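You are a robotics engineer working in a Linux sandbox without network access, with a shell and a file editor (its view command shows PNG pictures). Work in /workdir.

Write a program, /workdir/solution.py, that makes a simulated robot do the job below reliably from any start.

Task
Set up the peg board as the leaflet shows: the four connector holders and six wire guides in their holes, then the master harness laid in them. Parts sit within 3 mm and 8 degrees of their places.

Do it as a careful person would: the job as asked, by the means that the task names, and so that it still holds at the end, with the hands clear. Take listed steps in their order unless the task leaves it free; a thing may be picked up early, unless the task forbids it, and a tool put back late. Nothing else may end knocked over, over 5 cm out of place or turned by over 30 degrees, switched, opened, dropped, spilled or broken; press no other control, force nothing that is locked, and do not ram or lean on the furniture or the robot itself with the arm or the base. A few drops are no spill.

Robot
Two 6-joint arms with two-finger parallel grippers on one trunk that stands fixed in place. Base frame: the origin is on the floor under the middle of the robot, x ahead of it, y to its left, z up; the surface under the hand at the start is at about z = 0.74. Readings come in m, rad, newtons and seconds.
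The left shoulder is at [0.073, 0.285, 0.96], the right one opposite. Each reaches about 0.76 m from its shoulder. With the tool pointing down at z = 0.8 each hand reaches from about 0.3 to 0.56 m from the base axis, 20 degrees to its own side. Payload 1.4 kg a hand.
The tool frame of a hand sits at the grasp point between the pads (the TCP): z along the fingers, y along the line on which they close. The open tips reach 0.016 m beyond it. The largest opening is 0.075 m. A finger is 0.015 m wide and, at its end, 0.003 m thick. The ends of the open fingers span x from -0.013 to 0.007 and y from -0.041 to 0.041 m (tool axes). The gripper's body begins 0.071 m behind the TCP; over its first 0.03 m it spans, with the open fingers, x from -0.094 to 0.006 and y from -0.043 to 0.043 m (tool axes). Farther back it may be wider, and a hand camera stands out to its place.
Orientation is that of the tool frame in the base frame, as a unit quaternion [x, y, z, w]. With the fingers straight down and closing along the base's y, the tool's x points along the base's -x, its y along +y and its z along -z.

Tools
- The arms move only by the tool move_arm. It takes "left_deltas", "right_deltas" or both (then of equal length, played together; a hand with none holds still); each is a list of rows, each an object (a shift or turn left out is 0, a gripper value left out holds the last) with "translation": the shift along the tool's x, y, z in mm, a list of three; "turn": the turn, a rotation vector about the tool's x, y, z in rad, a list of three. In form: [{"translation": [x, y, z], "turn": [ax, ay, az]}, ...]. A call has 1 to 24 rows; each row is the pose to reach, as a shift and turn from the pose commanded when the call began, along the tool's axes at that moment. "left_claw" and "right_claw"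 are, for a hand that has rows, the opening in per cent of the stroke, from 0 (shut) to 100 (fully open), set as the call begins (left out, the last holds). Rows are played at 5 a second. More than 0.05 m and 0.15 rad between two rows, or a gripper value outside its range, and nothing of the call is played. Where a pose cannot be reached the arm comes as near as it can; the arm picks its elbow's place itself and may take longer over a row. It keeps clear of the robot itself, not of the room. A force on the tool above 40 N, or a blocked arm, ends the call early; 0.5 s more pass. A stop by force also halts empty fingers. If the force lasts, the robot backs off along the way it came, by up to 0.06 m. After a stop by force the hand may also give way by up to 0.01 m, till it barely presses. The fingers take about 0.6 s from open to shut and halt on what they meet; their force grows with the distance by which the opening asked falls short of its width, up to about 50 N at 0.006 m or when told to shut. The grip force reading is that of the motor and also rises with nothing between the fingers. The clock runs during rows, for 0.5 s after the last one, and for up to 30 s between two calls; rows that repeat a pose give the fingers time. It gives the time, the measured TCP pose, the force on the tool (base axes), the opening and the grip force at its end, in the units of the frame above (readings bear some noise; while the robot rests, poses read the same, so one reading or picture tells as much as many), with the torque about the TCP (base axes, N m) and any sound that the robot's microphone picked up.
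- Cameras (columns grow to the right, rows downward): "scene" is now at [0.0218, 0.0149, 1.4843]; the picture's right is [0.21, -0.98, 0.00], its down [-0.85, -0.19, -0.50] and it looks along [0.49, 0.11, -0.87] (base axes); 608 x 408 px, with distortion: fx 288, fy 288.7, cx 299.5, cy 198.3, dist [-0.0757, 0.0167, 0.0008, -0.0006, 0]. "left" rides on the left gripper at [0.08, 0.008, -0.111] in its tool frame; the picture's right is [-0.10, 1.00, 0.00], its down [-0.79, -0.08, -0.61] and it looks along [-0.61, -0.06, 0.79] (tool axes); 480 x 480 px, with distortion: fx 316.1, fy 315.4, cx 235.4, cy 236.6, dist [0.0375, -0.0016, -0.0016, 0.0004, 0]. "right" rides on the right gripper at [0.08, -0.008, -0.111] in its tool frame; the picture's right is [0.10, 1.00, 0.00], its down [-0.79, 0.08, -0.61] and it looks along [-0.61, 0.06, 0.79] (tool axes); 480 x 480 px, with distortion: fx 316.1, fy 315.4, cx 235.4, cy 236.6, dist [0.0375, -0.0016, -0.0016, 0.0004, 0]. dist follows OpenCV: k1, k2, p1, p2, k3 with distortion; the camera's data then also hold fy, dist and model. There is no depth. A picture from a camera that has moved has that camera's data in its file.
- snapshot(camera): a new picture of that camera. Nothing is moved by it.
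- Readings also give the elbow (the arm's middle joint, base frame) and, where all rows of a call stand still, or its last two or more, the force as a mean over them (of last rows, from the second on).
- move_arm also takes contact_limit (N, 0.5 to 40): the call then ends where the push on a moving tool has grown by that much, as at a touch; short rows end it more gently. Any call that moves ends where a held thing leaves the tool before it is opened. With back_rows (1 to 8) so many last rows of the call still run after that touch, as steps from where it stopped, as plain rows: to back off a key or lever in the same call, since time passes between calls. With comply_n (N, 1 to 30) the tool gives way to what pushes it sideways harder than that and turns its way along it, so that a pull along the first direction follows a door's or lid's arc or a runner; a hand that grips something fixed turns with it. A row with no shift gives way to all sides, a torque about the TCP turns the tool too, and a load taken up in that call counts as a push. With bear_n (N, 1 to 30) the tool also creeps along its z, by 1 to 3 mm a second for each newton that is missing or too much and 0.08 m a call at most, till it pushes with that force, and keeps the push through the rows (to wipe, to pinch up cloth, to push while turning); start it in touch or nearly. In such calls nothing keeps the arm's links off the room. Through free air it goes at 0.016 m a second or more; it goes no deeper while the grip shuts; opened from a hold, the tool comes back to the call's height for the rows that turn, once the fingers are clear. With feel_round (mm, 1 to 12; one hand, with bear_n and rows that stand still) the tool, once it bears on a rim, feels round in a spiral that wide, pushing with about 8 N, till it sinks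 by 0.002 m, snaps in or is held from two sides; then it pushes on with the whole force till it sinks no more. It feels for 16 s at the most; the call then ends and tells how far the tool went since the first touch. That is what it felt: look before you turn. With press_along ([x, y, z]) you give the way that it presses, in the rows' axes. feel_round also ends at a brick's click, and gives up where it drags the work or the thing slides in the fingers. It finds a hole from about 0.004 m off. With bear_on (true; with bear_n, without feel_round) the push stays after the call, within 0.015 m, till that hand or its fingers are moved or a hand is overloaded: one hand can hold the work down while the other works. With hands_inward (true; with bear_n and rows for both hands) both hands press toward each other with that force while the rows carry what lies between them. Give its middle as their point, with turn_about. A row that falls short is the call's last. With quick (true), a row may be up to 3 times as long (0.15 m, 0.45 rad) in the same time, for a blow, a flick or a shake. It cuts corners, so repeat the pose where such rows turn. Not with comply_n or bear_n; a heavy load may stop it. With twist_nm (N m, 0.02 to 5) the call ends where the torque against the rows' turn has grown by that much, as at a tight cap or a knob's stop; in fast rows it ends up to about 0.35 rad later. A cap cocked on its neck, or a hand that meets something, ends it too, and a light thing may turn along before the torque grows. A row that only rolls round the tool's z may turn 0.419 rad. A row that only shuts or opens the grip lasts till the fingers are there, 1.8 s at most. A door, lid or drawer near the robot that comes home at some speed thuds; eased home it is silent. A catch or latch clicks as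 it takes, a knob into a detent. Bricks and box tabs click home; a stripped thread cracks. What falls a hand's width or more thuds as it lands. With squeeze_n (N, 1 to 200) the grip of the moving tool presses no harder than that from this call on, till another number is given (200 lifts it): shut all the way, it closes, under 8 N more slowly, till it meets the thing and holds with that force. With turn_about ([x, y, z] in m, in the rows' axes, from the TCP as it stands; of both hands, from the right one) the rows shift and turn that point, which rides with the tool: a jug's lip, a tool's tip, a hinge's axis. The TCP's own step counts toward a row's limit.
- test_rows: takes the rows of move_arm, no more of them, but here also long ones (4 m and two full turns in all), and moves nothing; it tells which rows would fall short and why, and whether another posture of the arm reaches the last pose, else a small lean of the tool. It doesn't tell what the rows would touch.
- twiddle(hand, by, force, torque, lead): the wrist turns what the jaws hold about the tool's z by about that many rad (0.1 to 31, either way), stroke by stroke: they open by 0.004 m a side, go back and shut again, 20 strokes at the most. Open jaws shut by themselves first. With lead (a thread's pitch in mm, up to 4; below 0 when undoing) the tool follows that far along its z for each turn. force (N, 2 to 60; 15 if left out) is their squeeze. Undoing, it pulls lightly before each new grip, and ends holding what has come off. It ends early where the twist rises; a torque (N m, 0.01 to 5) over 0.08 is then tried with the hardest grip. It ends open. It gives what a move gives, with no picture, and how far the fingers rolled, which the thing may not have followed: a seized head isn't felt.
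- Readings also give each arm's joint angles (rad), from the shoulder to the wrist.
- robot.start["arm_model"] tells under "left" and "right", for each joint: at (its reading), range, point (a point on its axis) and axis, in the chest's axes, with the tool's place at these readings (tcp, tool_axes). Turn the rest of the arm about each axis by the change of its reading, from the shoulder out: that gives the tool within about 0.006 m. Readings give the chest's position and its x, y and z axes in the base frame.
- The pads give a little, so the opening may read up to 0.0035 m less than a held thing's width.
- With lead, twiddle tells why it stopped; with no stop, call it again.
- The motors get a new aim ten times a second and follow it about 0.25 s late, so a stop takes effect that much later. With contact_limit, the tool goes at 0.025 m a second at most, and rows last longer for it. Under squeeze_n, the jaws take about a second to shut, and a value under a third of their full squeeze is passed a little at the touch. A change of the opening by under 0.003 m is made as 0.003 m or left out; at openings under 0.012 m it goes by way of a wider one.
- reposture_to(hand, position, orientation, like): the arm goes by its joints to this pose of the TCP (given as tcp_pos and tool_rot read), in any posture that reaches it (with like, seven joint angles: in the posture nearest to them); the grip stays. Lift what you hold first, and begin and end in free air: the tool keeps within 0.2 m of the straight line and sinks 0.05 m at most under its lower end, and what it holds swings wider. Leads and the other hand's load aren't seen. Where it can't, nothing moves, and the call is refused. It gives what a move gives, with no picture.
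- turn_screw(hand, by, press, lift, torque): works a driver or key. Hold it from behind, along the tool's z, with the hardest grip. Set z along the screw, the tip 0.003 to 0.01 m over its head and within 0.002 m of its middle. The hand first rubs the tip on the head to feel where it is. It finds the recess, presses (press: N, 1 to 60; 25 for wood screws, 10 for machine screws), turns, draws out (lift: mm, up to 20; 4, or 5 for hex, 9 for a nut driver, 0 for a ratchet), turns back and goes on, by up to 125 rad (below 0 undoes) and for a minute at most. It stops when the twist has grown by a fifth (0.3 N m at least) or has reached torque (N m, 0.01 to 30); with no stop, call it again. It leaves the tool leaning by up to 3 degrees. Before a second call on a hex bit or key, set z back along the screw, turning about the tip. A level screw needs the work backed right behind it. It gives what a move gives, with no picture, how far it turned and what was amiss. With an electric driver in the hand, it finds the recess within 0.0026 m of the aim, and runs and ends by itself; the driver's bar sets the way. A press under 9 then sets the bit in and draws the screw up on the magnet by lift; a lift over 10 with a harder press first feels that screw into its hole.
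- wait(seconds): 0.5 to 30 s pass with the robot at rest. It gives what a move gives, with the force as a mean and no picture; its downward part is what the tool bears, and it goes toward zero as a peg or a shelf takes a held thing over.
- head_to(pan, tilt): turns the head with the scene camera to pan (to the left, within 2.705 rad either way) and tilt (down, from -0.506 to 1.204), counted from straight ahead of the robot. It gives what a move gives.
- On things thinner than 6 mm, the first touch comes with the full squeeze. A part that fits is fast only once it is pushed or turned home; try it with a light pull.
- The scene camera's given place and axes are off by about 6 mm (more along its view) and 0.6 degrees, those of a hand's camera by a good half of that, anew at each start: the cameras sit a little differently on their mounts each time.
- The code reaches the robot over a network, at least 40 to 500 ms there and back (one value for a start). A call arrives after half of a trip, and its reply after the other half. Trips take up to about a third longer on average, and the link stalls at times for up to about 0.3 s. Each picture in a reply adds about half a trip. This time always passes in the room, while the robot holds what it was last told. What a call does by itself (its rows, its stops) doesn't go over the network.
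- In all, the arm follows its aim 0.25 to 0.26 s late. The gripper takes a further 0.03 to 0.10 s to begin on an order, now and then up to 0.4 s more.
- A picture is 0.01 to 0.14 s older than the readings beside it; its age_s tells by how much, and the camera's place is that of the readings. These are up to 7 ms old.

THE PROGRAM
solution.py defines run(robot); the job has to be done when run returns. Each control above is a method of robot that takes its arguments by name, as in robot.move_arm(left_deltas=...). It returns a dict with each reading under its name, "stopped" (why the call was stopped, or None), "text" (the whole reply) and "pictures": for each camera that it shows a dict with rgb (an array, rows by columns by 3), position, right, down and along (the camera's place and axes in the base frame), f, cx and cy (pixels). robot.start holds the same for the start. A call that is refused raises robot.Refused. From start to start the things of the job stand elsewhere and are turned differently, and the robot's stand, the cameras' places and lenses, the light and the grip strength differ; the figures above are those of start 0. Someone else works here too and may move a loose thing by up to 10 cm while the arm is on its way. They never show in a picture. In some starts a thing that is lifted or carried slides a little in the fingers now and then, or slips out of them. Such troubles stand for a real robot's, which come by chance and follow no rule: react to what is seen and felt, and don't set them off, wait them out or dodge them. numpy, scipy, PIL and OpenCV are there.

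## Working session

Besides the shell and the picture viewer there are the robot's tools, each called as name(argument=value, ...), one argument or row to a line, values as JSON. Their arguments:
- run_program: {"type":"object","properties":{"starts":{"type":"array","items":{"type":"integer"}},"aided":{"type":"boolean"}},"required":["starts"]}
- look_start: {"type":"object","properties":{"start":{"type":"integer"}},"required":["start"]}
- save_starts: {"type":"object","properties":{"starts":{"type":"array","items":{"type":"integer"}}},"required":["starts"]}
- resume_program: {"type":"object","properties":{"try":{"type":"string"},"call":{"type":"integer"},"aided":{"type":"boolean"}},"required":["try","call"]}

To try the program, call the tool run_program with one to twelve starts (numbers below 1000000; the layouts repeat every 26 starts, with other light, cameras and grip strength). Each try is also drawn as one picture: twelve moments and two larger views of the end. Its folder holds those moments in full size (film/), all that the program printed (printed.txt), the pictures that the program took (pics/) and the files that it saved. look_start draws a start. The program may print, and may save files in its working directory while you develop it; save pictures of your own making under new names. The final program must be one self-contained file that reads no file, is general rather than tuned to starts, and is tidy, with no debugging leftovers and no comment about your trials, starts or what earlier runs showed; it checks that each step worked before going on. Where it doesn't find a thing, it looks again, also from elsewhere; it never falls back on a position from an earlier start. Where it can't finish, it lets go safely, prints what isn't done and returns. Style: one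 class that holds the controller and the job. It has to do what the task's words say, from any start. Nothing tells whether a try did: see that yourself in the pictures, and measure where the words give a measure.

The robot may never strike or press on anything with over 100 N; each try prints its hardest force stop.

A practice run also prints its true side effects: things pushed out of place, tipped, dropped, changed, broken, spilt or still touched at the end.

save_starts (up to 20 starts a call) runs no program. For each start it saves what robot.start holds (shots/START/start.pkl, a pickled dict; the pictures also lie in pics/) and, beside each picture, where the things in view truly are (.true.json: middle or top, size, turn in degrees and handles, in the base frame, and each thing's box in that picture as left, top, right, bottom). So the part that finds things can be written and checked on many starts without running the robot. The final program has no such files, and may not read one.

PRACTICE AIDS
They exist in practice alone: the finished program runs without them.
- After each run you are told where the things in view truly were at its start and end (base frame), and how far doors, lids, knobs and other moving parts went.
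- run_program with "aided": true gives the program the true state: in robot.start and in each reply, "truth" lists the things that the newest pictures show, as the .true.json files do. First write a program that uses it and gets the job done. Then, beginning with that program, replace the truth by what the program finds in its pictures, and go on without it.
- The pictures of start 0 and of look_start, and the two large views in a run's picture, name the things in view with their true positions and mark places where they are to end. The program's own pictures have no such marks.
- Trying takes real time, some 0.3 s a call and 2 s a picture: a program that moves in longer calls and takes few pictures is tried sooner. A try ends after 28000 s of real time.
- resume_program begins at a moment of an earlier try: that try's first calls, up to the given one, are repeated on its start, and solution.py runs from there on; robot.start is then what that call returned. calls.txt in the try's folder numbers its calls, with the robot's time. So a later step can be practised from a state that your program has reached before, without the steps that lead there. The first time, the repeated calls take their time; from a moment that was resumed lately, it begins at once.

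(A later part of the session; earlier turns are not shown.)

```bash
cd /workdir/dev; cat src/33_scene*
```

```text
    # ---------------------------------------------------------------- where things are

    def fixtures(self):
        """The blocks of the bench, the leaflet and the stand."""
        blocks = [block(corners, self.board) for corners in FURNITURE]
        return blocks + [block(corners, pose) for corners, pose in ((LEAFLET, self.leaflet), (STAND, self.stand)) if pose is not None]

    def obstacles(self, but=None):
        things = [thing for thing in self.things if thing is not but and thing["pose"] is not None]
        return self.fixtures() + [b for thing in things for b in blocks_of(thing["kind"], thing["pose"])]

    def screens(self, near=None, but=None):
        """The convex pieces that may hide something: board, trunk, leaflet and stand, and the parts near this place."""
        planes = [block_planes(*block(FURNITURE[1], self.board)), block_planes(*TRUNK[0])]
        planes += [block_planes(*block(corners, pose)) for corners, pose in ((LEAFLET, self.leaflet), (STAND, self.stand)) if pose is not None]
        for part in self.parts if near is not None else ():
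            if part is not but and part["pose"] is not None and np.linalg.norm(part["pose"][:3, 3] - near) < (0.3 if but is self.harness else 0.11):
                planes += planes_of(SHAPES[part["kind"]], part["pose"])
        return planes

    def find_stand(self, view):
        """Finds the wooden stand as a rectangle of its colour."""
        cell = 0.004
        xs, ys = np.arange(-0.2, 0.5, cell), np.arange(-0.64, 0.64, cell)
        top = box(xs, ys, (-0.001,))
        wood = match(view, "wood", pixels_of(view, carry(self.board, top))).reshape(len(xs), -1).astype(np.float32)
        span, best = np.arange(-46, 47) * cell, (0.3, None)
        for yaw in np.radians(np.arange(0, 180, 1.5)):
            outside = (np.abs(box(span, span, (0.0,)) @ about(2, yaw))[:, :2] - STAND[-1, :2]).max(1).reshape(len(span), -1)
            kernel = np.clip(-outside / cell, -1, 1) * (np.abs(outside) < 0.016)
            score = cv2.filter2D(wood, -1, kernel / np.abs(kernel).sum(), borderType=cv2.BORDER_CONSTANT)
            if score.max() > best[0]:
                best = score.max(), self.board @ frame(top[score.argmax()] * [1, 1, 0], about(2, yaw))
        self.stand = best[1]

    def refine_stand(self, views):
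        """Sets the stand's pose right by its holes as the hand cameras see them."""
        seen = [points_at_height(view, view["holes"], BOARD_Z - 0.001) for view in views if len(view["holes"])]
        for gate in (0.014, 0.006, 0.004) if seen and self.stand is not None else ():
            points = np.vstack(seen)
            distance, nearest = cKDTree(carry(self.stand, STAND_HOLES)).query(points)
            if len(set(nearest[distance < gate])) >= 4:
                self.stand = level_fit(STAND_HOLES[nearest[distance < gate]], points[distance < gate])

    def find_leaflet(self, view):
        """Finds the leaflet by the border between its paper and the bench."""
        half = LEAFLET[-1, 1] - 0.008
        rim = [((y, 0.0), (0.0, 1.0)) for y in np.linspace(-0.19, 0.19, 14)]
        rim += [((side * half, z), (-side, 0.0)) for side in (1, -1) for z in np.linspace(0.02, 0.11, 5)]
        inner, outer = (np.array([[0.0, *(np.array(at) + depth * np.array(way))] for at, way in rim]) for depth in (0.006, -0.008))
        best, score = np.array([0.3, 0.0, 0.0]), 0.0
        for span, counts in (((0.19, 0.4, 0.6), (49, 41, 25)), ((0.012, 0.024, 0.06), (9, 17, 13))):
            trials = best + box(*(np.linspace(-s, s, n) for s, n in zip(span, counts)))
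            poses = self.board @ frame(trials * [1, 1, 0], about(2, trials[:, 2])) @ LEAFLET_LEAN
            scores = sum(sign * match(view, "paper", pixels_of(view, carry(poses, points))).mean(1) for sign, points in ((1, inner), (-1, outer)))
            best, score = trials[scores > scores.max() - 0.02].mean(0) if counts[0] < 10 else trials[scores.argmax()], scores.max()
        self.leaflet = self.board @ frame(best * [1, 1, 0], about(2, best[2])) @ LEAFLET_LEAN if score > 0.9 else None

    def mark_known(self, view, but=None):
        """Marks in a view, for each colour, where the parts and connectors that are already found lie."""
        for colour in (*COLOURS, "black"):
            canvas = np.zeros(view["rgb"].shape[:2], np.uint8)
            for part in self.parts:
                if part is not but and part["pose"] is not None and part["colour"] == colour:
                    paint(canvas, view, pieces_of(SHAPES[part["kind"]], part["pose"]), 255)
            if self.harness is not but and self.harness["pose"] is not None and colour in CONNECTORS:
                paint(canvas, view, pieces_of(CONNECTORS[colour], self.harness["pose"]), 255)
            view["maps"]["known " + colour] = canvas

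    def spots(self, view, colour, height=BENCH_Z + 0.025, known=COLOURS):
        """Places on the bench where a view shows a patch of this colour that nothing explains, the largest first."""
        near = view["camera"] in HANDS
        grow, blur = (13, 13) if near else (5, 3)
        mask = view["maps"][colour] > 182
        for name in known:
            mask &= cv2.dilate(view["maps"]["known " + name], np.ones((grow, grow), np.uint8)) == 0
        mask = cv2.morphologyEx(mask.astype(np.uint8), cv2.MORPH_OPEN, np.ones((4, 4) if near else (2, 2), np.uint8))
        if not len(rows):
            return []
        points = points_at_height(view, np.c_[columns, rows], height)
        local = carry(invert(self.board), points)
        mask[rows, columns] = (local[:, 0] > -0.192) & (local[:, 0] < 0.48) & (np.abs(local[:, 1]) < 0.62)
        density = cv2.GaussianBlur(mask.astype(np.float32), (0, 0), blur)
        peaks = (density > 0.17) & (density >= cv2.dilate(density, np.ones((2 * blur + 1,) * 2, np.uint8)))
        if not peaks.any():
            return []
        points = points_at_height(view, np.argwhere(peaks)[np.argsort(-density[peaks]), ::-1], height)
        tall = [block_planes(*b) for b in self.fixtures() if b[0][2, 3] + b[1][2] > BOARD_Z + 0.03]
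        close = np.linalg.norm(points - view["pose"][:3, 3], axis=1) < (0.45 if near else 2)
        return list(points[close & ~crosses(tall, points, view["pose"][:3, 3])])

    def find_harness(self, view):
        """Finds the harness, on the bench or on the board, by the pattern of its coloured connectors."""
        best = 2.2, None
        middles = {colour: shape["middle"] for colour, shape in CONNECTORS.items()}
        line = np.vstack([np.linspace(piece[:12].mean(0), piece[12:].mean(0), 10) for piece in CABLES["pieces"]])
        for height in (BENCH_Z, BOARD_Z + BODY):
            spots = {colour: self.spots(view, colour, height + 0.01, ()) for colour in CONNECTORS}
            for first, second in itertools.combinations(CONNECTORS, 2):
                for pair in itertools.product(spots[first], spots[second]):
                    pose = level_fit(np.array([middles[first], middles[second]]), np.array(pair))
                    gaps = {c: np.linalg.norm(np.array(spots[c]) - carry(pose, [middles[c]]), axis=1) for c in CONNECTORS if spots[c]}
                    found = [c for c in gaps if gaps[c].min() < 0.018]
                    if len(found) >= 2:
                        pose = level_fit(np.array([middles[c] for c in found]), np.array([spots[c][gaps[c].argmin()] for c in found]))
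                        pose[2, 3] = height
                        cable = match(view, "black", pixels_of(view, carry(pose, line))).mean()
                        score = sum(np.exp(-(gaps[c].min() / 0.02) ** 2) for c in found) + cable
                        best = max(best, (score, pose), key=lambda entry: entry[0])
        return best[1]

    def survey(self, spots, wanted=3.0, hands=HANDS):
        """Takes pictures of these places from several directions with the hand cameras."""
        spots, views = np.array(spots), []
        probes = (spots[:, None] + box((-0.02, 0.02), (-0.02, 0.02), (0.0,))).reshape(-1, 3)
        azimuth, elevation, distance = box(np.radians(np.arange(0, 360, 30) + self.random.uniform(0, 30)), np.radians([32, 52, 74]), (0.19, 0.26)).T
        need, had = np.full(len(spots), wanted), np.zeros((1, len(spots), 3))
        screens = self.screens()
        for hand in hands:
            if need.max() < 0.7:
                break
            self.use(hand)
            postures, tools = self.vantages(hand, self.viewpoint(hand, spots[:, None], distance, azimuth, elevation))
            seen = np.reshape([self.would_see(hand, tool, probes, screens) for tool in tools], (-1, len(spots), 4)).all(2)
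            sight = (tools @ self.mount[hand])[:, None, :3, 3] - spots
            worth, chosen = seen * np.clip((0.36 - np.linalg.norm(sight, axis=2)) / 0.12, 0, 1), []
            while len(postures):
                closest = np.arccos(np.clip((unit(sight)[:, None] * had).sum(3).max(1), -1, 1))
                gains = np.minimum(worth * np.minimum(closest / 0.7, 1), need)
                best = gains.sum(1).argmax()
                if gains[best].sum() < 0.4:
                    break
                need, had = need - gains[best], np.vstack([had, [unit(sight[best]) * (gains[best, :, None] > 0.3)]])
                chosen.append(postures[best])
            views += self.tour(hand, chosen)
        return views

    def views_of(self, place, views):
        """The nearest of these views that show this place."""
        probes = place + box((-0.012, 0.012), (-0.012, 0.012), (0.005,))
        ranked = sorted((np.linalg.norm(view["pose"][:3, 3] - place), k) for k, view in enumerate(views)
                        if in_sight(view, probes, self.screens(), 12).sum() >= 3)
        return [views[k] for distance, k in ranked[:6] if distance < 0.4]

    def identify(self, part, spot, views):
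        """Finds this part near a spot; gives its pose, the share of its outline that fits, and its lead over other sides."""
        kind, colour, views = part["kind"], part["colour"], self.views_of(spot, views)
        attitudes, screens = ATTITUDES[kind], self.screens()
        for view in views:
            self.mark_known(view, part)
        if len(views) < 2:
            return None, 0.0, 0.0
        poses, scores = match_silhouettes(kind, colour, np.vstack([attitudes[:24:2], attitudes[24::7]]), spot, 11, views, screens)
        if scores.max() < 25 * len(views):
            return None, 0.0, 0.0
        centre = middle(kind, poses[scores.argmax()])
        poses, scores = match_silhouettes(kind, colour, attitudes, centre, 5, views, screens)
        screens, fits = self.screens(centre, part), []
        while len(fits) < 5 or len(fits) < 14 and max(fit[1] for fit in fits) < 0.72:
            start = poses[scores.argmax() if fits else scores[:len(YAWS)].argmax()]
            scores[poses[:, :3, 2] @ start[:3, 2] > 0.9] = -1e7
            fits.append(fit_outline([(SHAPES[kind], colour)], start, views, screens, frame(centre), FREE_SPREAD, (9, 7, 5, 3, 2)))
        best = None, 0.0, 0.0
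        for pose, _, _ in sorted(fits, key=lambda fit: -fit[1] - 0.1 * (tilt(fit[0]) < 0.15))[:5]:
            best = max(best, self.fit_sides(part, pose, views), key=lambda fit: fit[1])
            if best[1] > 0.76:
                break
        return best

    def fit_sides(self, part, pose, views):
        """Tries a part's pose in each quarter turn about its peg; gives the best pose, its share and its lead."""
        kind, shape, rated = part["kind"], SHAPES[part["kind"]], []
        centre, upright = middle(kind, pose), tilt(pose) < 0.1
        screens, spread = self.screens(centre, part), FREE_SPREAD * np.r_[[1e-5 if upright else 1.0] * 2, np.ones(4)]
        pose = (levelled(kind, pose) if upright else pose) @ frame(shape["middle"])
        for quarter in range(4 if kind == "holder" else 2):
            start = pose @ frame(rotation=about(2, quarter * np.pi / 2)) @ frame(-shape["middle"])
            fitted, share, turned = fit_outline([(shape, part["colour"])], start, views, screens, frame(centre), spread, (5, 3, 2, 2))
            rated.append((share + crease_contrast(shape, fitted, turned, screens), share, fitted))
        rated.sort(key=lambda entry: -entry[0])
        return rated[0][2], rated[0][1], rated[0][0] - rated[1][0]

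    def refit(self, thing, start, views, axes, spread, reaches=(7, 5, 3, 2, 2)):
        """Fits a thing's outline to these views, beginning at start; gives its pose and the share that fits."""
        if thing is self.harness:
            local = carry(invert(self.board), start[None, :3, 3])[0]
            over_board, lifted = np.abs(local[:2]).max() < 0.1, local[2] > BODY + 0.012
            items = [(CABLES, "black")] if over_board or lifted else []
            items += [(shape, colour) for colour, shape in CONNECTORS.items() if lifted or not over_board]
        else:
            items = [(SHAPES[thing["kind"]], thing["colour"])]
        for view in views:
            self.mark_known(view, thing)
        return fit_outline(items, start, views, self.screens(start[:3, 3], thing), axes, np.array(spread), reaches)[:2]

    def note(self, thing, pose):
        """Notes a thing's pose, or that it is unknown, and whether that is one of its places on the leaflet."""
        thing.update(pose=pose, seat=None)
        shift, angle = (min(0.002 + 0.0002 * thing["moves"], 0.003), 0.025) if thing is self.harness else (0.0026, 0.11)
        for seat, goal in self.goals(thing).items() if pose is not None else ():
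            for like in likenesses(thing["kind"], goal):
                step = step_between(like, pose)
                if np.linalg.norm(step[3:]) < shift and np.linalg.norm(step[:3]) < angle:
                    thing.update(pose=pose if thing is self.harness else like, seat=seat)

    def find_parts(self, scene):
        """Finds the parts whose poses are unknown, by their colours in the scene and then from close by."""
        views, sweep = [], carry(self.board, box(np.arange(-0.15, 0.32, 0.11), np.arange(-0.55, 0.56, 0.11), (0.0,)))
        for least_share, least_lead in ((0.76, 0.1), (0.62, 0.06), (0.52, 0.03), (0.47, 0.0)):
            missing = [part for part in self.parts if part["pose"] is None]
            spots = [spot for colour in COLOURS if any(part["colour"] == colour for part in missing)
                     for spot in self.leads(colour, [scene] + views)]
            if missing and least_lead == 0.03:
                views += self.survey(sweep, 0.8)
            if spots:
                views += self.survey(spots)
                self.refine_stand(views)
            for part in missing:
                for spot in self.leads(part["colour"], [scene] + views):
                    pose, share, lead = self.identify(part, spot, views)
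                    if share >= least_share and lead >= least_lead and self.apart(part, pose):
                        self.note(part, pose)
                        break

    def leads(self, colour, views):
        """Distinct places where these views show this colour unexplained, those of the first view first."""
        places = []
        for view in views:
            self.mark_known(view)
            for spot in self.spots(view, colour):
                if all(np.linalg.norm(spot - place) > 0.025 for place in places):
                    places.append(spot)
        return places[:8 if colour == "orange" else 4]

    def apart(self, part, pose):
        """Whether a part at this pose would keep out of the other parts."""
        points = carry(pose, FILLINGS[part["kind"]] + SHAPES[part["kind"]]["middle"])
        return all(inside(SHAPES[other["kind"]], carry(invert(other["pose"]), points)).mean() < 0.1
                   for other in self.parts if other is not part and other["pose"] is not None)

    def measure_harness(self, start):
        """Finds the harness's exact pose, near start, with the hand cameras."""
        spots = carry(start, [shape["middle"] for shape in CONNECTORS.values()])
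        on_board = np.abs(carry(invert(self.board), start[None, :3, 3])[0, :2]).max() < 0.1
        views = self.survey((spots + start[:3, 3]) / 2 if on_board else spots, 1.5, HANDS[::-1])
        fits = [self.refit(self.harness, shifted(start, rise * EZ), views, frame(start[:3, 3]), (0.1, 0.1, 0.1, 0.01, 0.01, 0.01),
                           (16, 12, 9, 7, 5, 3, 2, 2)) for rise in (0.0, 0.015, 0.03)] if views else []
        pose, share = max(fits, key=lambda fit: fit[1], default=(None, 0.0))
        self.note(self.harness, pose if share > 0.4 else None)

    def take_stock(self):
        """Looks over the bench with the arms out of the way, and finds anew whatever is not where it was."""
        for hand in HANDS:
            self.park(hand)
        scene, stand = self.look("scene"), self.stand
        self.find_stand(scene)
        if stand is not None and self.stand is not None and np.abs(carry(stand, STAND).mean(0) - self.stand[:3, 3])[:2].max() < 0.004:
            self.stand = stand
        self.find_leaflet(scene)
        for part in self.parts:
            if part["pose"] is not None and coverage(SHAPES[part["kind"]], part["colour"], part["pose"], [scene], self.screens()) < -0.2:
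                self.note(part, None)
        if self.harness["seat"] is None:
            self.harness["pose"] = self.find_harness(scene)
            self.harness["rough"] = True
        self.find_parts(scene)
        self.stale = False
```

```bash
cd /workdir/dev; cat src/00_head.py src/10_shapes.py
```

```text
"""Sets up the harness peg board: four connector holders, six wire guides, then the master harness.

All places are kept in a world frame that is tied to the board. The board's holes serve as a
calibration target for the arms, parts are found by fitting their shapes to the hand cameras'
pictures, and a grasp planner turns lying parts upright, by way of a spare hole where needed.
"""
import itertools

import cv2
import numpy as np
from scipy.spatial import ConvexHull, cKDTree
from scipy.spatial.transform import Rotation

cv2.setNumThreads(1)

HANDS = ("right", "left")
SIDE = {"right": 1.0, "left": -1.0}
EY, EZ = np.eye(3)[1:]
DOWN = np.diag([-1.0, 1.0, -1.0])

# The arm: joint ranges, the TCP as seen from the wrist's centre, and the posture out of the way.
JOINT_LOW = np.array([-1.9, -1.535, 0.035, -1.535, 0.035, -2.059])
JOINT_HIGH = np.array([1.9, 2.059, 3.054, 1.535, 3.106, 2.059])
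WRIST_TO_TCP = np.array([0.044, 0.0, 0.1663])
PARKED = np.array([-1.15, -0.05, 1.7, 1.3, np.pi / 2, 0.0])
FRICTION_LEAD = np.array([0.005, 0.0065, 0.0015, 0.0085, 0.0105, 0.01])
LOAD_LEAD = np.array([0.0, 0.0018, 0.0023, 0.011, 0.007, 0.0])
LEAD_BIAS = np.array([0.0, -0.002, -0.002, 0.0, 0.0, 0.0])
JOINT_STEP = np.array([0.0007, 0.0006, 0.0006, 0.001, 0.001, 0.002])
JOINT_WEIGHT = np.array([1.5, 1.5, 1.5, 1.0, 1.0, 0.6])
FULL_OPENING = 0.075
PAD_GIVE = 0.0007
OPEN_FINGERTIPS = np.array([[0.0063, -0.039, 0.0144], [0.0063, 0.039, 0.0144]])

# Spread of the arm's unknown errors: joint zeros, camera mount, arm base, sag, play, gear ratio.
CALIBRATION_SPREAD = np.r_[0.01, 0.015, 0.015, 0.04, 0.04, 0.04, [0.015] * 3, [0.004] * 3,
                           [0.015] * 3, [0.012] * 3, 1e-6, 0.0012, 0.0008, 0.006, 0.004, 0.002,
                           0.002, 0.001, 0.0007, 0.0007, 0.0007, 0.0007, [0.004] * 6]
CALIBRATION_MEAN = np.r_[np.zeros(18), 0.0, 0.001, 0.0, 0.01, 0.001, 0.001,
                         -0.0036, -0.001, -0.0002, -0.0008, -0.001, -0.001, np.zeros(6)]

# The gaps between an open finger and the thing, the wider one preferred; the height from which travel is free.
FINGER_GAPS = (0.007, 0.004)
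FREE_HEIGHT = 0.822

# The fingers dip this much deeper round a cable than their clearance from the bench would let them.
CABLE_DIP = 0.0012

# Where a peg is tried, one place after the other: offsets from its hole along and across the fingers' pads.
SEARCH_PATTERN = 0.001 * np.array([[-0.4, 0], [-2.1, 0], [1.5, 0], [-0.4, 1.5], [-0.4, -1.5], [-3.7, 0], [3.1, 0]])

# The board: its holes are named by column letter and row number, as printed on it.
BENCH_Z = 0.739
BOARD_Z = 0.76
PITCH = 0.05
HOLE_NAMES = [c + r for r in "12345" for c in "ABCDEFG"]
HOLE_GRID = np.array([[(r - 2) * PITCH, (3 - c) * PITCH, 0.0] for r in range(5) for c in range(7)])


def unit(v):
    v = np.asarray(v, float)
    return v / np.maximum(np.linalg.norm(v, axis=-1, keepdims=True), 1e-12)


def turn(vector):
    """Rotation matrices of rotation vectors."""
    vector = np.array(vector, float)
    return Rotation.from_rotvec(vector.reshape(-1, 3)).as_matrix().reshape(vector.shape[:-1] + (3, 3))


def turn_vector(matrix):
    matrix = np.array(matrix, float)
    return Rotation.from_matrix(matrix.reshape(-1, 3, 3)).as_rotvec().reshape(matrix.shape[:-2] + (3,))


def about(axis, angle):
    """Rotation matrices about the coordinate axis with this index."""
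    angle = np.asarray(angle, float)
    i, j = (axis + 1) % 3, (axis + 2) % 3
    out = np.zeros(angle.shape + (3, 3))
    out[..., axis, axis] = 1.0
    out[..., i, i] = out[..., j, j] = np.cos(angle)
    out[..., j, i] = np.sin(angle)
    out[..., i, j] = -out[..., j, i]
    return out


def frame(position=(0.0, 0.0, 0.0), rotation=np.eye(3)):
    position, rotation = np.asarray(position, float), np.asarray(rotation, float)
    out = np.zeros(np.broadcast_shapes(position.shape[:-1], rotation.shape[:-2]) + (4, 4))
    out[..., :3, :3], out[..., :3, 3], out[..., 3, 3] = rotation, position, 1.0
    return out


def invert(pose):
    back = np.swapaxes(pose[..., :3, :3], -1, -2)
    return frame(-(back @ pose[..., :3, 3:])[..., 0], back)


def nudge(step):
    """The pose of a step given as rotation vector and shift."""
    step = np.asarray(step, float)
    return frame(step[..., 3:], turn(step[..., :3]))


def step_between(a, b):
    """The step, in the axes of pose a, that leads to pose b."""
    delta = invert(a) @ b
    return np.concatenate([turn_vector(delta[..., :3, :3]), delta[..., :3, 3]], -1)


def carry(pose, points):
    """Points given in the frame of a pose (or of each of several), in the outer frame."""
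    return np.asarray(points) @ np.swapaxes(pose[..., :3, :3], -1, -2) + pose[..., None, :3, 3]


def shifted(pose, shift):
    return frame(shift) @ pose


def level_fit(model, seen):
    """The level pose that carries the model's points nearest to the seen ones."""
    a, b = (model - model.mean(0)) * [1, 1, 0], seen - seen.mean(0)
    rotation = about(2, np.arctan2(np.cross(a, b)[:, 2].sum(), (a * b).sum()))
    return frame(seen.mean(0) - rotation @ model.mean(0), rotation)


def arm_chain(hand, q):
    """Tool pose, and a point on and the direction of each joint's axis, at joint angles q."""
    q, side = np.asarray(q, float), SIDE[hand]
    plane = about(2, side * q[..., 0])
    upper = plane @ about(1, q[..., 1])
    fore = upper @ about(1, q[..., 2] - np.pi / 2)
    wrist = fore @ about(1, q[..., 3] - np.pi / 2)
    tool = wrist @ about(0, side * (np.pi / 2 - q[..., 4])) @ about(2, -side * q[..., 5]) @ DOWN
    root = np.array([0.06, -0.3 * side, 0.96]) + 0.0 * plane[..., 0]
    shoulder = root + 0.02 * plane[..., 0]
    elbow = shoulder + 0.264 * upper[..., 2]
    knuckle = elbow + fore @ [0.245, 0.0, 0.06]
    centre = knuckle - 0.074 * wrist[..., 2]
    points = np.stack([root, shoulder, elbow, knuckle, centre, centre], -2)
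    across = plane[..., 1]
    axes = np.stack([side * plane[..., 2], across, across, across, -side * wrist[..., 0], side * tool[..., 2]], -2)
    return frame(centre + tool @ WRIST_TO_TCP, tool), points, axes


def arm_jacobian(hand, q):
    tool, points, axes = arm_chain(hand, q)
    return np.vstack([np.cross(axes, tool[:3, 3] - points).T, axes.T])


def arm_joints(hand, tool):
    """Joint angles, elbow up, for tool poses; beyond the reach the elbow's angle leaves its range."""
    side, rotation = SIDE[hand], tool[..., :3, :3]
    centre = tool[..., :3, 3] - rotation @ WRIST_TO_TCP - [0.06, -0.3 * side, 0.96]
    heading = np.arctan2(centre[..., 1], centre[..., 0])
    local = about(2, -heading) @ rotation
    sway = np.arcsin(np.clip(-local[..., 1, 2], -1, 1))
    pitch = np.arctan2(-local[..., 0, 2], -local[..., 2, 2])
    rest = about(0, sway) @ about(1, -pitch) @ local @ DOWN
    roll = -np.arctan2(rest[..., 1, 0], rest[..., 0, 0])
    out = np.hypot(centre[..., 0], centre[..., 1]) - 0.02 + 0.074 * np.sin(pitch)
    up = centre[..., 2] + 0.074 * np.cos(pitch)
    upper, fore = 0.264, np.hypot(0.245, 0.06)
    cosine = (out ** 2 + up ** 2 - upper ** 2 - fore ** 2) / (2 * upper * fore)
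    bend = np.arccos(np.clip(cosine, -1, 1))
    q1 = np.arctan2(out, up) - np.arctan2(fore * np.sin(bend), upper + fore * np.cos(bend))
    q2 = bend + np.arctan2(0.06, 0.245)
    q3 = (pitch - q1 - q2) % (2 * np.pi) - np.pi
    return np.stack([side * heading, q1, np.where(cosine > 1, -1.0, q2), q3, np.pi / 2 + side * sway, side * roll], -1)


def joint_room(q):
    """How far postures are from the joints' limits and from a stretched elbow, in rad."""
    room = np.minimum(q - JOINT_LOW, JOINT_HIGH - q).min(-1)
    return np.minimum(room, (q[..., 2] - 0.4) / 2)


def joint_loads(tool, points, axes):
    """The torque that the arm's weight puts on each joint."""
    p = np.moveaxis(points, -2, 0)
    masses = [(1, 1.4, (p[1] + p[2]) / 2), (2, 1.0, (p[2] + p[3]) / 2), (3, 0.45, (p[3] + p[4]) / 2),
              (4, 0.4, p[4]), (5, 0.7, carry(tool, [[-0.035, 0.0, -0.09]])[..., 0, :])]
    loads = np.zeros(points.shape[:-1])
    for link, mass, centre in masses:
        lever = centre[..., None, :] - points
        torque = 9.81 * mass * (lever[..., 0] * axes[..., 1] - lever[..., 1] * axes[..., 0])
        loads += torque * (np.arange(6) <= link)
    return loads


def camera_mount(hand):
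    side = SIDE[hand]
    along = unit([-0.6091, 0.0597 * side, 0.7909])
    right = unit([0.0975 * side, 0.9952, 0.0])
    down = unit(np.cross(along, right))
    return frame([0.0804, -0.008 * side, -0.111], np.array([np.cross(down, along), down, along]).T)


def calibrated_tool(hand, q, drive, errors):
    """Where the tool truly is at joint readings q, with the joints driven in directions drive."""
    zero, base, sag, play, ratio = (errors[..., i:i + 6] for i in (0, 12, 18, 24, 30))
    true_q = q + zero + sag * joint_loads(*arm_chain(hand, q)) + play * drive + ratio * (q - [0, 0.4, 1.6, 0.9, 1.57, 0])
    pivot = frame([0.4, -0.1 * SIDE[hand], BOARD_Z])
    return pivot @ nudge(base) @ invert(pivot) @ arm_chain(hand, true_q)[0]


def calibrated_mount(hand, errors):
    return camera_mount(hand) @ nudge(errors[..., 6:12])


def project(lens, points):
    """Pixels of points that are given in the camera's frame."""
    depth = np.maximum(points[..., 2], 0.01)
    x, y = points[..., 0] / depth, points[..., 1] / depth
    k1, k2, p1, p2 = lens["dist"][:4]
    r2 = np.minimum(x * x + y * y, 3.0)
    gain = 1 + k1 * r2 + k2 * r2 * r2
    return np.stack([lens["f"] * (x * gain + 2 * p1 * x * y + p2 * (r2 + 2 * x * x)) + lens["cx"],
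                     lens["fy"] * (y * gain + p1 * (r2 + 2 * y * y) + 2 * p2 * x * y) + lens["cy"]], -1)


def pixels_of(view, points):
    return project(view, carry(invert(view["pose"]), points))


def sight_lines(lens, pixels):
    """Directions, in the camera's frame, in which these pixels look."""
    matrix = np.array([[lens["f"], 0, lens["cx"]], [0, lens["fy"], lens["cy"]], [0, 0, 1.0]])
    flat = cv2.undistortPoints(np.array(pixels, float).reshape(-1, 1, 2), matrix, np.array(lens["dist"], float))
    return np.c_[flat.reshape(-1, 2), np.ones(len(flat))]


def points_at_height(view, pixels, height):
    lines = sight_lines(view, pixels) @ view["pose"][:3, :3].T
    origin = view["pose"][:3, 3]
    return origin + lines * ((height - origin[2]) / np.minimum(lines[:, 2], -1e-3))[:, None]


def sample(image, pixels):
    """Values of a picture at fractional pixels; pixels has the shape (rows, columns, 2)."""
    return cv2.remap(image, np.ascontiguousarray(pixels, np.float32), None, cv2.INTER_LINEAR,
                     borderMode=cv2.BORDER_REPLICATE)



def box(*axes):
    """All combinations of these coordinates: the corners of a box, or a grid."""
    return np.stack(np.meshgrid(*axes, indexing="ij"), -1).reshape(-1, len(axes)).astype(float)


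def bevelled(x, y, z, bevel=0.0011):
    outer = np.array([x, y, z], float)
    inner = outer + [bevel, -bevel]
    return np.vstack([box(*np.where(np.arange(3)[:, None] == i, outer, inner)) for i in range(3)])


def wall(span, outside, thickness, top, chamfer):
    """A wall along x on a part's body, with its inner top edge chamfered."""
    profile = [(0, BODY), (thickness, BODY), (thickness, top - chamfer), (0.001, top), (0, top)]
    return np.array([[x, outside - inward, z] for x in span for inward, z in profile])


def cable(start, end):
    """A straight, level run of the harness."""
    across = np.cross(EZ, unit(np.subtract(end, start).tolist() + [0.0]))
    ring = [CABLE_RADIUS * (np.cos(a) * across + np.sin(a) * EZ) for a in np.arange(12) * np.pi / 6]
    return np.array([np.r_[point, CABLE_HEIGHT] + offset for point in (start, end) for offset in ring])


def face_planes(corners):
    equations = ConvexHull(corners).equations
    return equations[np.unique(equations.round(5), axis=0, return_index=True)[1]]


def block(corners, pose=np.eye(4)):
    """The box round these corners, as its pose and half its size."""
    low, high = corners.min(0), corners.max(0)
    return pose @ frame((low + high) / 2), (high - low) / 2


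def block_planes(pose, half):
    return np.c_[np.vstack([np.eye(3), -np.eye(3)]), -np.tile(half, 2)] @ invert(pose)


def solid(pieces, spacing=0.0015):
    """A shape made of convex pieces: their corners and face planes, and points along their edges."""
    edges = []
    for corners in pieces:
        hull = ConvexHull(corners)
        for i, j in ((i, j) for i, row in enumerate(hull.neighbors) for j in row if j > i):
            first, second = hull.equations[[i, j], :3]
            if first @ second < 0.9999:
                a, b = corners[np.intersect1d(hull.simplices[i], hull.simplices[j])]
                count = int(np.linalg.norm(b - a) / spacing)
                edges += [[a + (b - a) * (k + 0.5) / count, unit(b - a), first, second] for k in range(count)]
    corners = np.vstack(pieces)
    return {"pieces": pieces, "planes": [face_planes(piece) for piece in pieces], "edges": np.array(edges),
            "corners": corners, "middle": (corners.min(0) + corners.max(0)) / 2}


def inside(shape, points):
    return np.any([(points @ planes[:, :3].T + planes[:, 3]).max(-1) < 0 for planes in shape["planes"]], 0)


def crosses(pieces, starts, ends):
    """Which of these line segments pass through any of these convex pieces, given by their planes."""
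    hit = np.zeros(len(starts), bool)
    for planes in pieces:
        height, slope = planes[:, :3] @ starts.T + planes[:, 3:] + 5e-5, planes[:, :3] @ (ends - starts).T
        reach = -height / np.where(np.abs(slope) < 1e-9, 1e-9, slope)
        enter, leave = np.where(slope <= -1e-9, reach, 0.0).max(0), np.where(slope > -1e-9, reach, 1.0).min(0)
        hit |= np.minimum(leave, 1.0) > np.maximum(enter, 0.0)
    return hit


def visible_edges(shape, eye, outline):
    """Edge points that are seen from eye, in the shape's frame, and the way across each edge; or its outline alone."""
    points, tangents, first, second = np.moveaxis(shape["edges"], 1, 0)
    sight = unit(eye - points)
    facing = (first * sight).sum(1) > 0, (second * sight).sum(1) > 0
    keep = facing[0] ^ facing[1] if outline else facing[0] | facing[1]
    points, sight, across = points[keep], sight[keep], unit(np.cross(tangents, sight))[keep]
    across *= np.sign((across * (first + second)[keep]).sum(1) + 1e-9)[:, None]
    keep = ~crosses(shape["planes"], points + (0.0005 * across - 0.1 * sight if outline else 0.001 * sight), eye)
    return points[keep], across[keep]


def clearance(centres, radii, blocks, limit=0.02):
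    """The least gap between each set of spheres and any of the blocks, up to a limit."""
    flat, radii = centres.reshape(-1, 3), np.broadcast_to(radii, centres.shape[:-1]).ravel()
    gaps = np.full(len(flat), limit)
    low, high = np.ascontiguousarray(flat.T - radii - limit), np.ascontiguousarray(flat.T + radii + limit)
    lowest, highest = low.min(1, initial=9.0), high.max(1, initial=-9.0)
    for pose, half in blocks:
        middle, reach = pose[:3, 3], np.abs(pose[:3, :3]) @ half
        if (lowest < middle + reach).all() and (highest > middle - reach).all():
            near = np.flatnonzero(((low < (middle + reach)[:, None]) & (high > (middle - reach)[:, None])).all(0))
            beyond = np.abs((flat[near] - middle) @ pose[:3, :3]) - half
            distance = np.linalg.norm(np.maximum(beyond, 0), axis=1) + np.minimum(beyond.max(1), 0)
            gaps[near] = np.minimum(gaps[near], distance - radii[near])
    return gaps.reshape(centres.shape[:-1]).min(-1, initial=limit)


# The parts: the origin is where the peg meets the body, the peg points along -z, the wire runs along x.
BODY = PEG_LENGTH = 0.014
PEG_TIP = np.array([[0.0, 0.0, -PEG_LENGTH]])
PEG = np.vstack([box((-0.005, 0.005), (-0.005, 0.005), (0.001, -0.0115)), box((-0.003, 0.003), (-0.003, 0.003), (-PEG_LENGTH,))])
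PRONG = wall((-0.005, 0.005), 0.014, 0.005, 0.042, 0.006)
SIDE_WALL = wall((-0.016, 0.016), 0.017, 0.004, 0.028, 0.0055)
BACK_WALL = wall((-0.017, 0.017), 0.02, 0.004, 0.028, 0.0055) @ about(2, np.pi / 2).T
GUIDE = solid([PEG, bevelled((-0.008, 0.008), (-0.014, 0.014), (0, BODY)), PRONG, PRONG * [1, -1, 1]])
HOLDER = solid([PEG, bevelled((-0.02, 0.016), (-0.017, 0.017), (0, BODY)), SIDE_WALL, SIDE_WALL * [1, -1, 1], BACK_WALL])

# The harness: the origin is under the middle of its trunk, x runs from the blue to the red connector.
CABLE_RADIUS, CABLE_HEIGHT = 0.0055, 0.0057
CABLES = solid([cable((-0.126, 0.0), (0.126, 0.0)), cable((-0.05, 0.0), (-0.05, 0.076)),
                cable((0.05, 0.0), (0.05, -0.085)), cable((0.065, -0.1), (0.126, -0.1))], 0.003)
CONNECTORS = {colour: solid([bevelled((x - dx, x + dx), (y - dy, y + dy), (0, 0.016))])
              for colour, x, y, dx, dy in (("blue", -0.15, 0.0, 0.013, 0.01), ("red", 0.15, 0.0, 0.013, 0.01),
                                           ("yellow", -0.05, 0.1, 0.01, 0.013), ("green", 0.15, -0.1, 0.013, 0.01))}
HARNESS = solid(CABLES["pieces"] + [shape["corners"] for shape in CONNECTORS.values()], 0.01)
SHAPES = {"guide": GUIDE, "holder": HOLDER, "harness": HARNESS}

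# What the leaflet shows: each part's colour, its hole, and the way its wire leaves, in quarter turns.
LAYOUT = [("blue", "A3", 3), ("red", "G3", 1), ("yellow", "C5", 2), ("green", "G1", 1), ("orange", "B3", 1),
          ("orange", "D3", 1), ("orange", "F3", 1), ("orange", "F1", 1), ("orange", "C4", 0), ("orange", "E2", 0)]
COLOURS = ("blue", "red", "yellow", "green", "orange")
HARNESS_SEAT = frame([0.0, 0.0, BODY], about(2, -np.pi / 2))

# The bench, in the frame of the board that is bolted to it: top, board, bolts, lip, walls, bin and spools.
BENCH = BENCH_Z - BOARD_Z
FURNITURE = [box((-0.19, 0.5), (-0.64, 0.64), (-0.06, BENCH)), box((-0.13, 0.13), (-0.18, 0.18), (-0.06, 0.0)),
             *(box((x - 0.006, x + 0.006), (y - 0.006, y + 0.006), (0.0, 0.005)) for x in (-0.122, 0.122) for y in (-0.172, 0.172)),
             box((-0.19, -0.18), (-0.64, 0.64), (-0.06, BENCH + 0.005)), box((0.485, 0.55), (-0.7, 0.7), (-0.06, 0.14)),
             box((-0.195, 0.5), (-0.68, -0.623), (-0.06, 0.14)), box((-0.195, 0.5), (0.623, 0.68), (-0.06, 0.14)),
             box((0.3, 0.48), (-0.61, -0.45), (-0.06, 0.065)), box((0.37, 0.49), (0.37, 0.62), (-0.06, 0.06))]
LAYER = box((-0.19, 0.5), (-0.64, 0.64), (-0.06, 0.043))
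STAND = box((-0.148, 0.148), (-0.075, 0.075), (BENCH, -0.001))
STAND_HOLES = box((-0.12, -0.06, 0.0, 0.06, 0.12), (-0.04, 0.04), (-0.001,))
LEAFLET = box((-0.006, 0.08), (-0.218, 0.218), (-0.01, 0.31))
LEAFLET_LEAN = frame([0.0, 0.0, BENCH], about(1, np.radians(22)))

# The robot's own body, in its base frame: the platform, the head's pole and the two shoulders.
TRUNK = [block(box((-0.2, 0.162), (-0.44, 0.44), (0.78, 0.875))), block(box((-0.07, 0.075), (-0.075, 0.075), (0.8, 1.5))),
         *(block(box((0.0, 0.13), (y - 0.06, y + 0.06), (0.8, 1.08))) for y in (-0.3, 0.3))]

# A finger, from its tip to its root: height along the tool's z, x of its back, thickness.
FINGER = np.array([[0.0155, -0.008, 0.003], [0.003, -0.017, 0.0063], [-0.009, -0.026, 0.0093], [-0.026, -0.04, 0.0145],
                   [-0.038, -0.055, 0.02], [-0.046, -0.072, 0.023], [-0.051, -0.094, 0.023], [-0.066, -0.094, 0.025]])
FINGER_FRONT = 0.007
FINGER_PLANES = [face_planes(np.array([[x, y, z] for z, back, thick in rows for x in (back, FINGER_FRONT) for y in (0, thick)]))
                 for rows in (FINGER[:4], FINGER[3:])]
PALM = box((-0.1, 0.012), (-0.07, 0.07), (-0.1, -0.06))


def finger_spheres():
    """Small spheres on the surface of a finger whose pad lies in y = 0; their radii are a safety margin."""
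    rows = []
    for z in (0.0155, 0.011, 0.006, 0.001, -0.005, -0.012, -0.02, -0.029, -0.038, -0.046, -0.051, -0.064):
        back, thick = (np.interp(-z, -FINGER[:, 0], FINGER[:, i]) for i in (1, 2))
        line = np.linspace(back, FINGER_FRONT, int((FINGER_FRONT - back) / (0.005 + 0.12 * (0.016 - z))) + 2)
        rows += [[x, y, z, 0.0005 + 0.03 * (0.016 - z)] for y, xs in ((thick, line), (0.0, line if z > -0.015 else line[[0, -1]])) for x in xs]
    return np.array(rows)


FINGER_SPHERES = finger_spheres()
HAND_SPHERES = np.array([[x, y, -0.08, 0.014] for x in (-0.087, -0.058, -0.03, -0.001) for y in (-0.035, 0.0, 0.035)]
                        + [[-0.044, 0.0, z, 0.037] for z in (-0.11, -0.14, -0.17)]
                        + [[x, 0.0, -0.125, 0.018] for x in (0.0, 0.03, 0.06)] + [[0.087, y, -0.119, 0.021] for y in (-0.008, 0.008)])


def gripper_spheres(opening):
    """Centres, in the tool's frame, and radii of spheres that stand for the gripper at each of these openings."""
    opening = np.asarray(opening, float)
    finger = FINGER_SPHERES[:, :3] + opening[..., None, None] * EY / 2
    palm = np.broadcast_to(HAND_SPHERES[:, :3], opening.shape + (len(HAND_SPHERES), 3))
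    return np.concatenate([finger, finger * [1, -1, 1], palm], -2), np.r_[np.tile(FINGER_SPHERES[:, 3], 2), HAND_SPHERES[:, 3]]


def arm_spheres(hand, q):
    """Centres and radii of spheres that stand for the forearm and the wrist."""
    _, points, axes = arm_chain(hand, q)
    elbow, knuckle, centre = points[..., 2, :], points[..., 3, :], points[..., 4, :]
    motor = centre - 0.055 * SIDE[hand] * axes[..., 4, :]
    return np.stack([centre, motor] + [knuckle + share * (elbow - knuckle) for share in (0.0, 0.25, 0.5, 0.75)], -2), 0.052


def trunk_gap(hand, q):
    """The gap between the hand and the robot's own body at these postures."""
    centres, radii = gripper_spheres(FULL_OPENING)
    wrist, radius = arm_spheres(hand, q)
    keep = (centres[:, 2] < -0.03) | (np.arange(len(centres)) % 5 == 0)
    return np.minimum(clearance(carry(arm_chain(hand, q)[0], centres[keep]), radii[keep], TRUNK), clearance(wrist[..., :2, :], radius, TRUNK))


def blocks_of(kind, pose):
    return [block(piece, pose) for piece in SHAPES[kind]["pieces"]]
```

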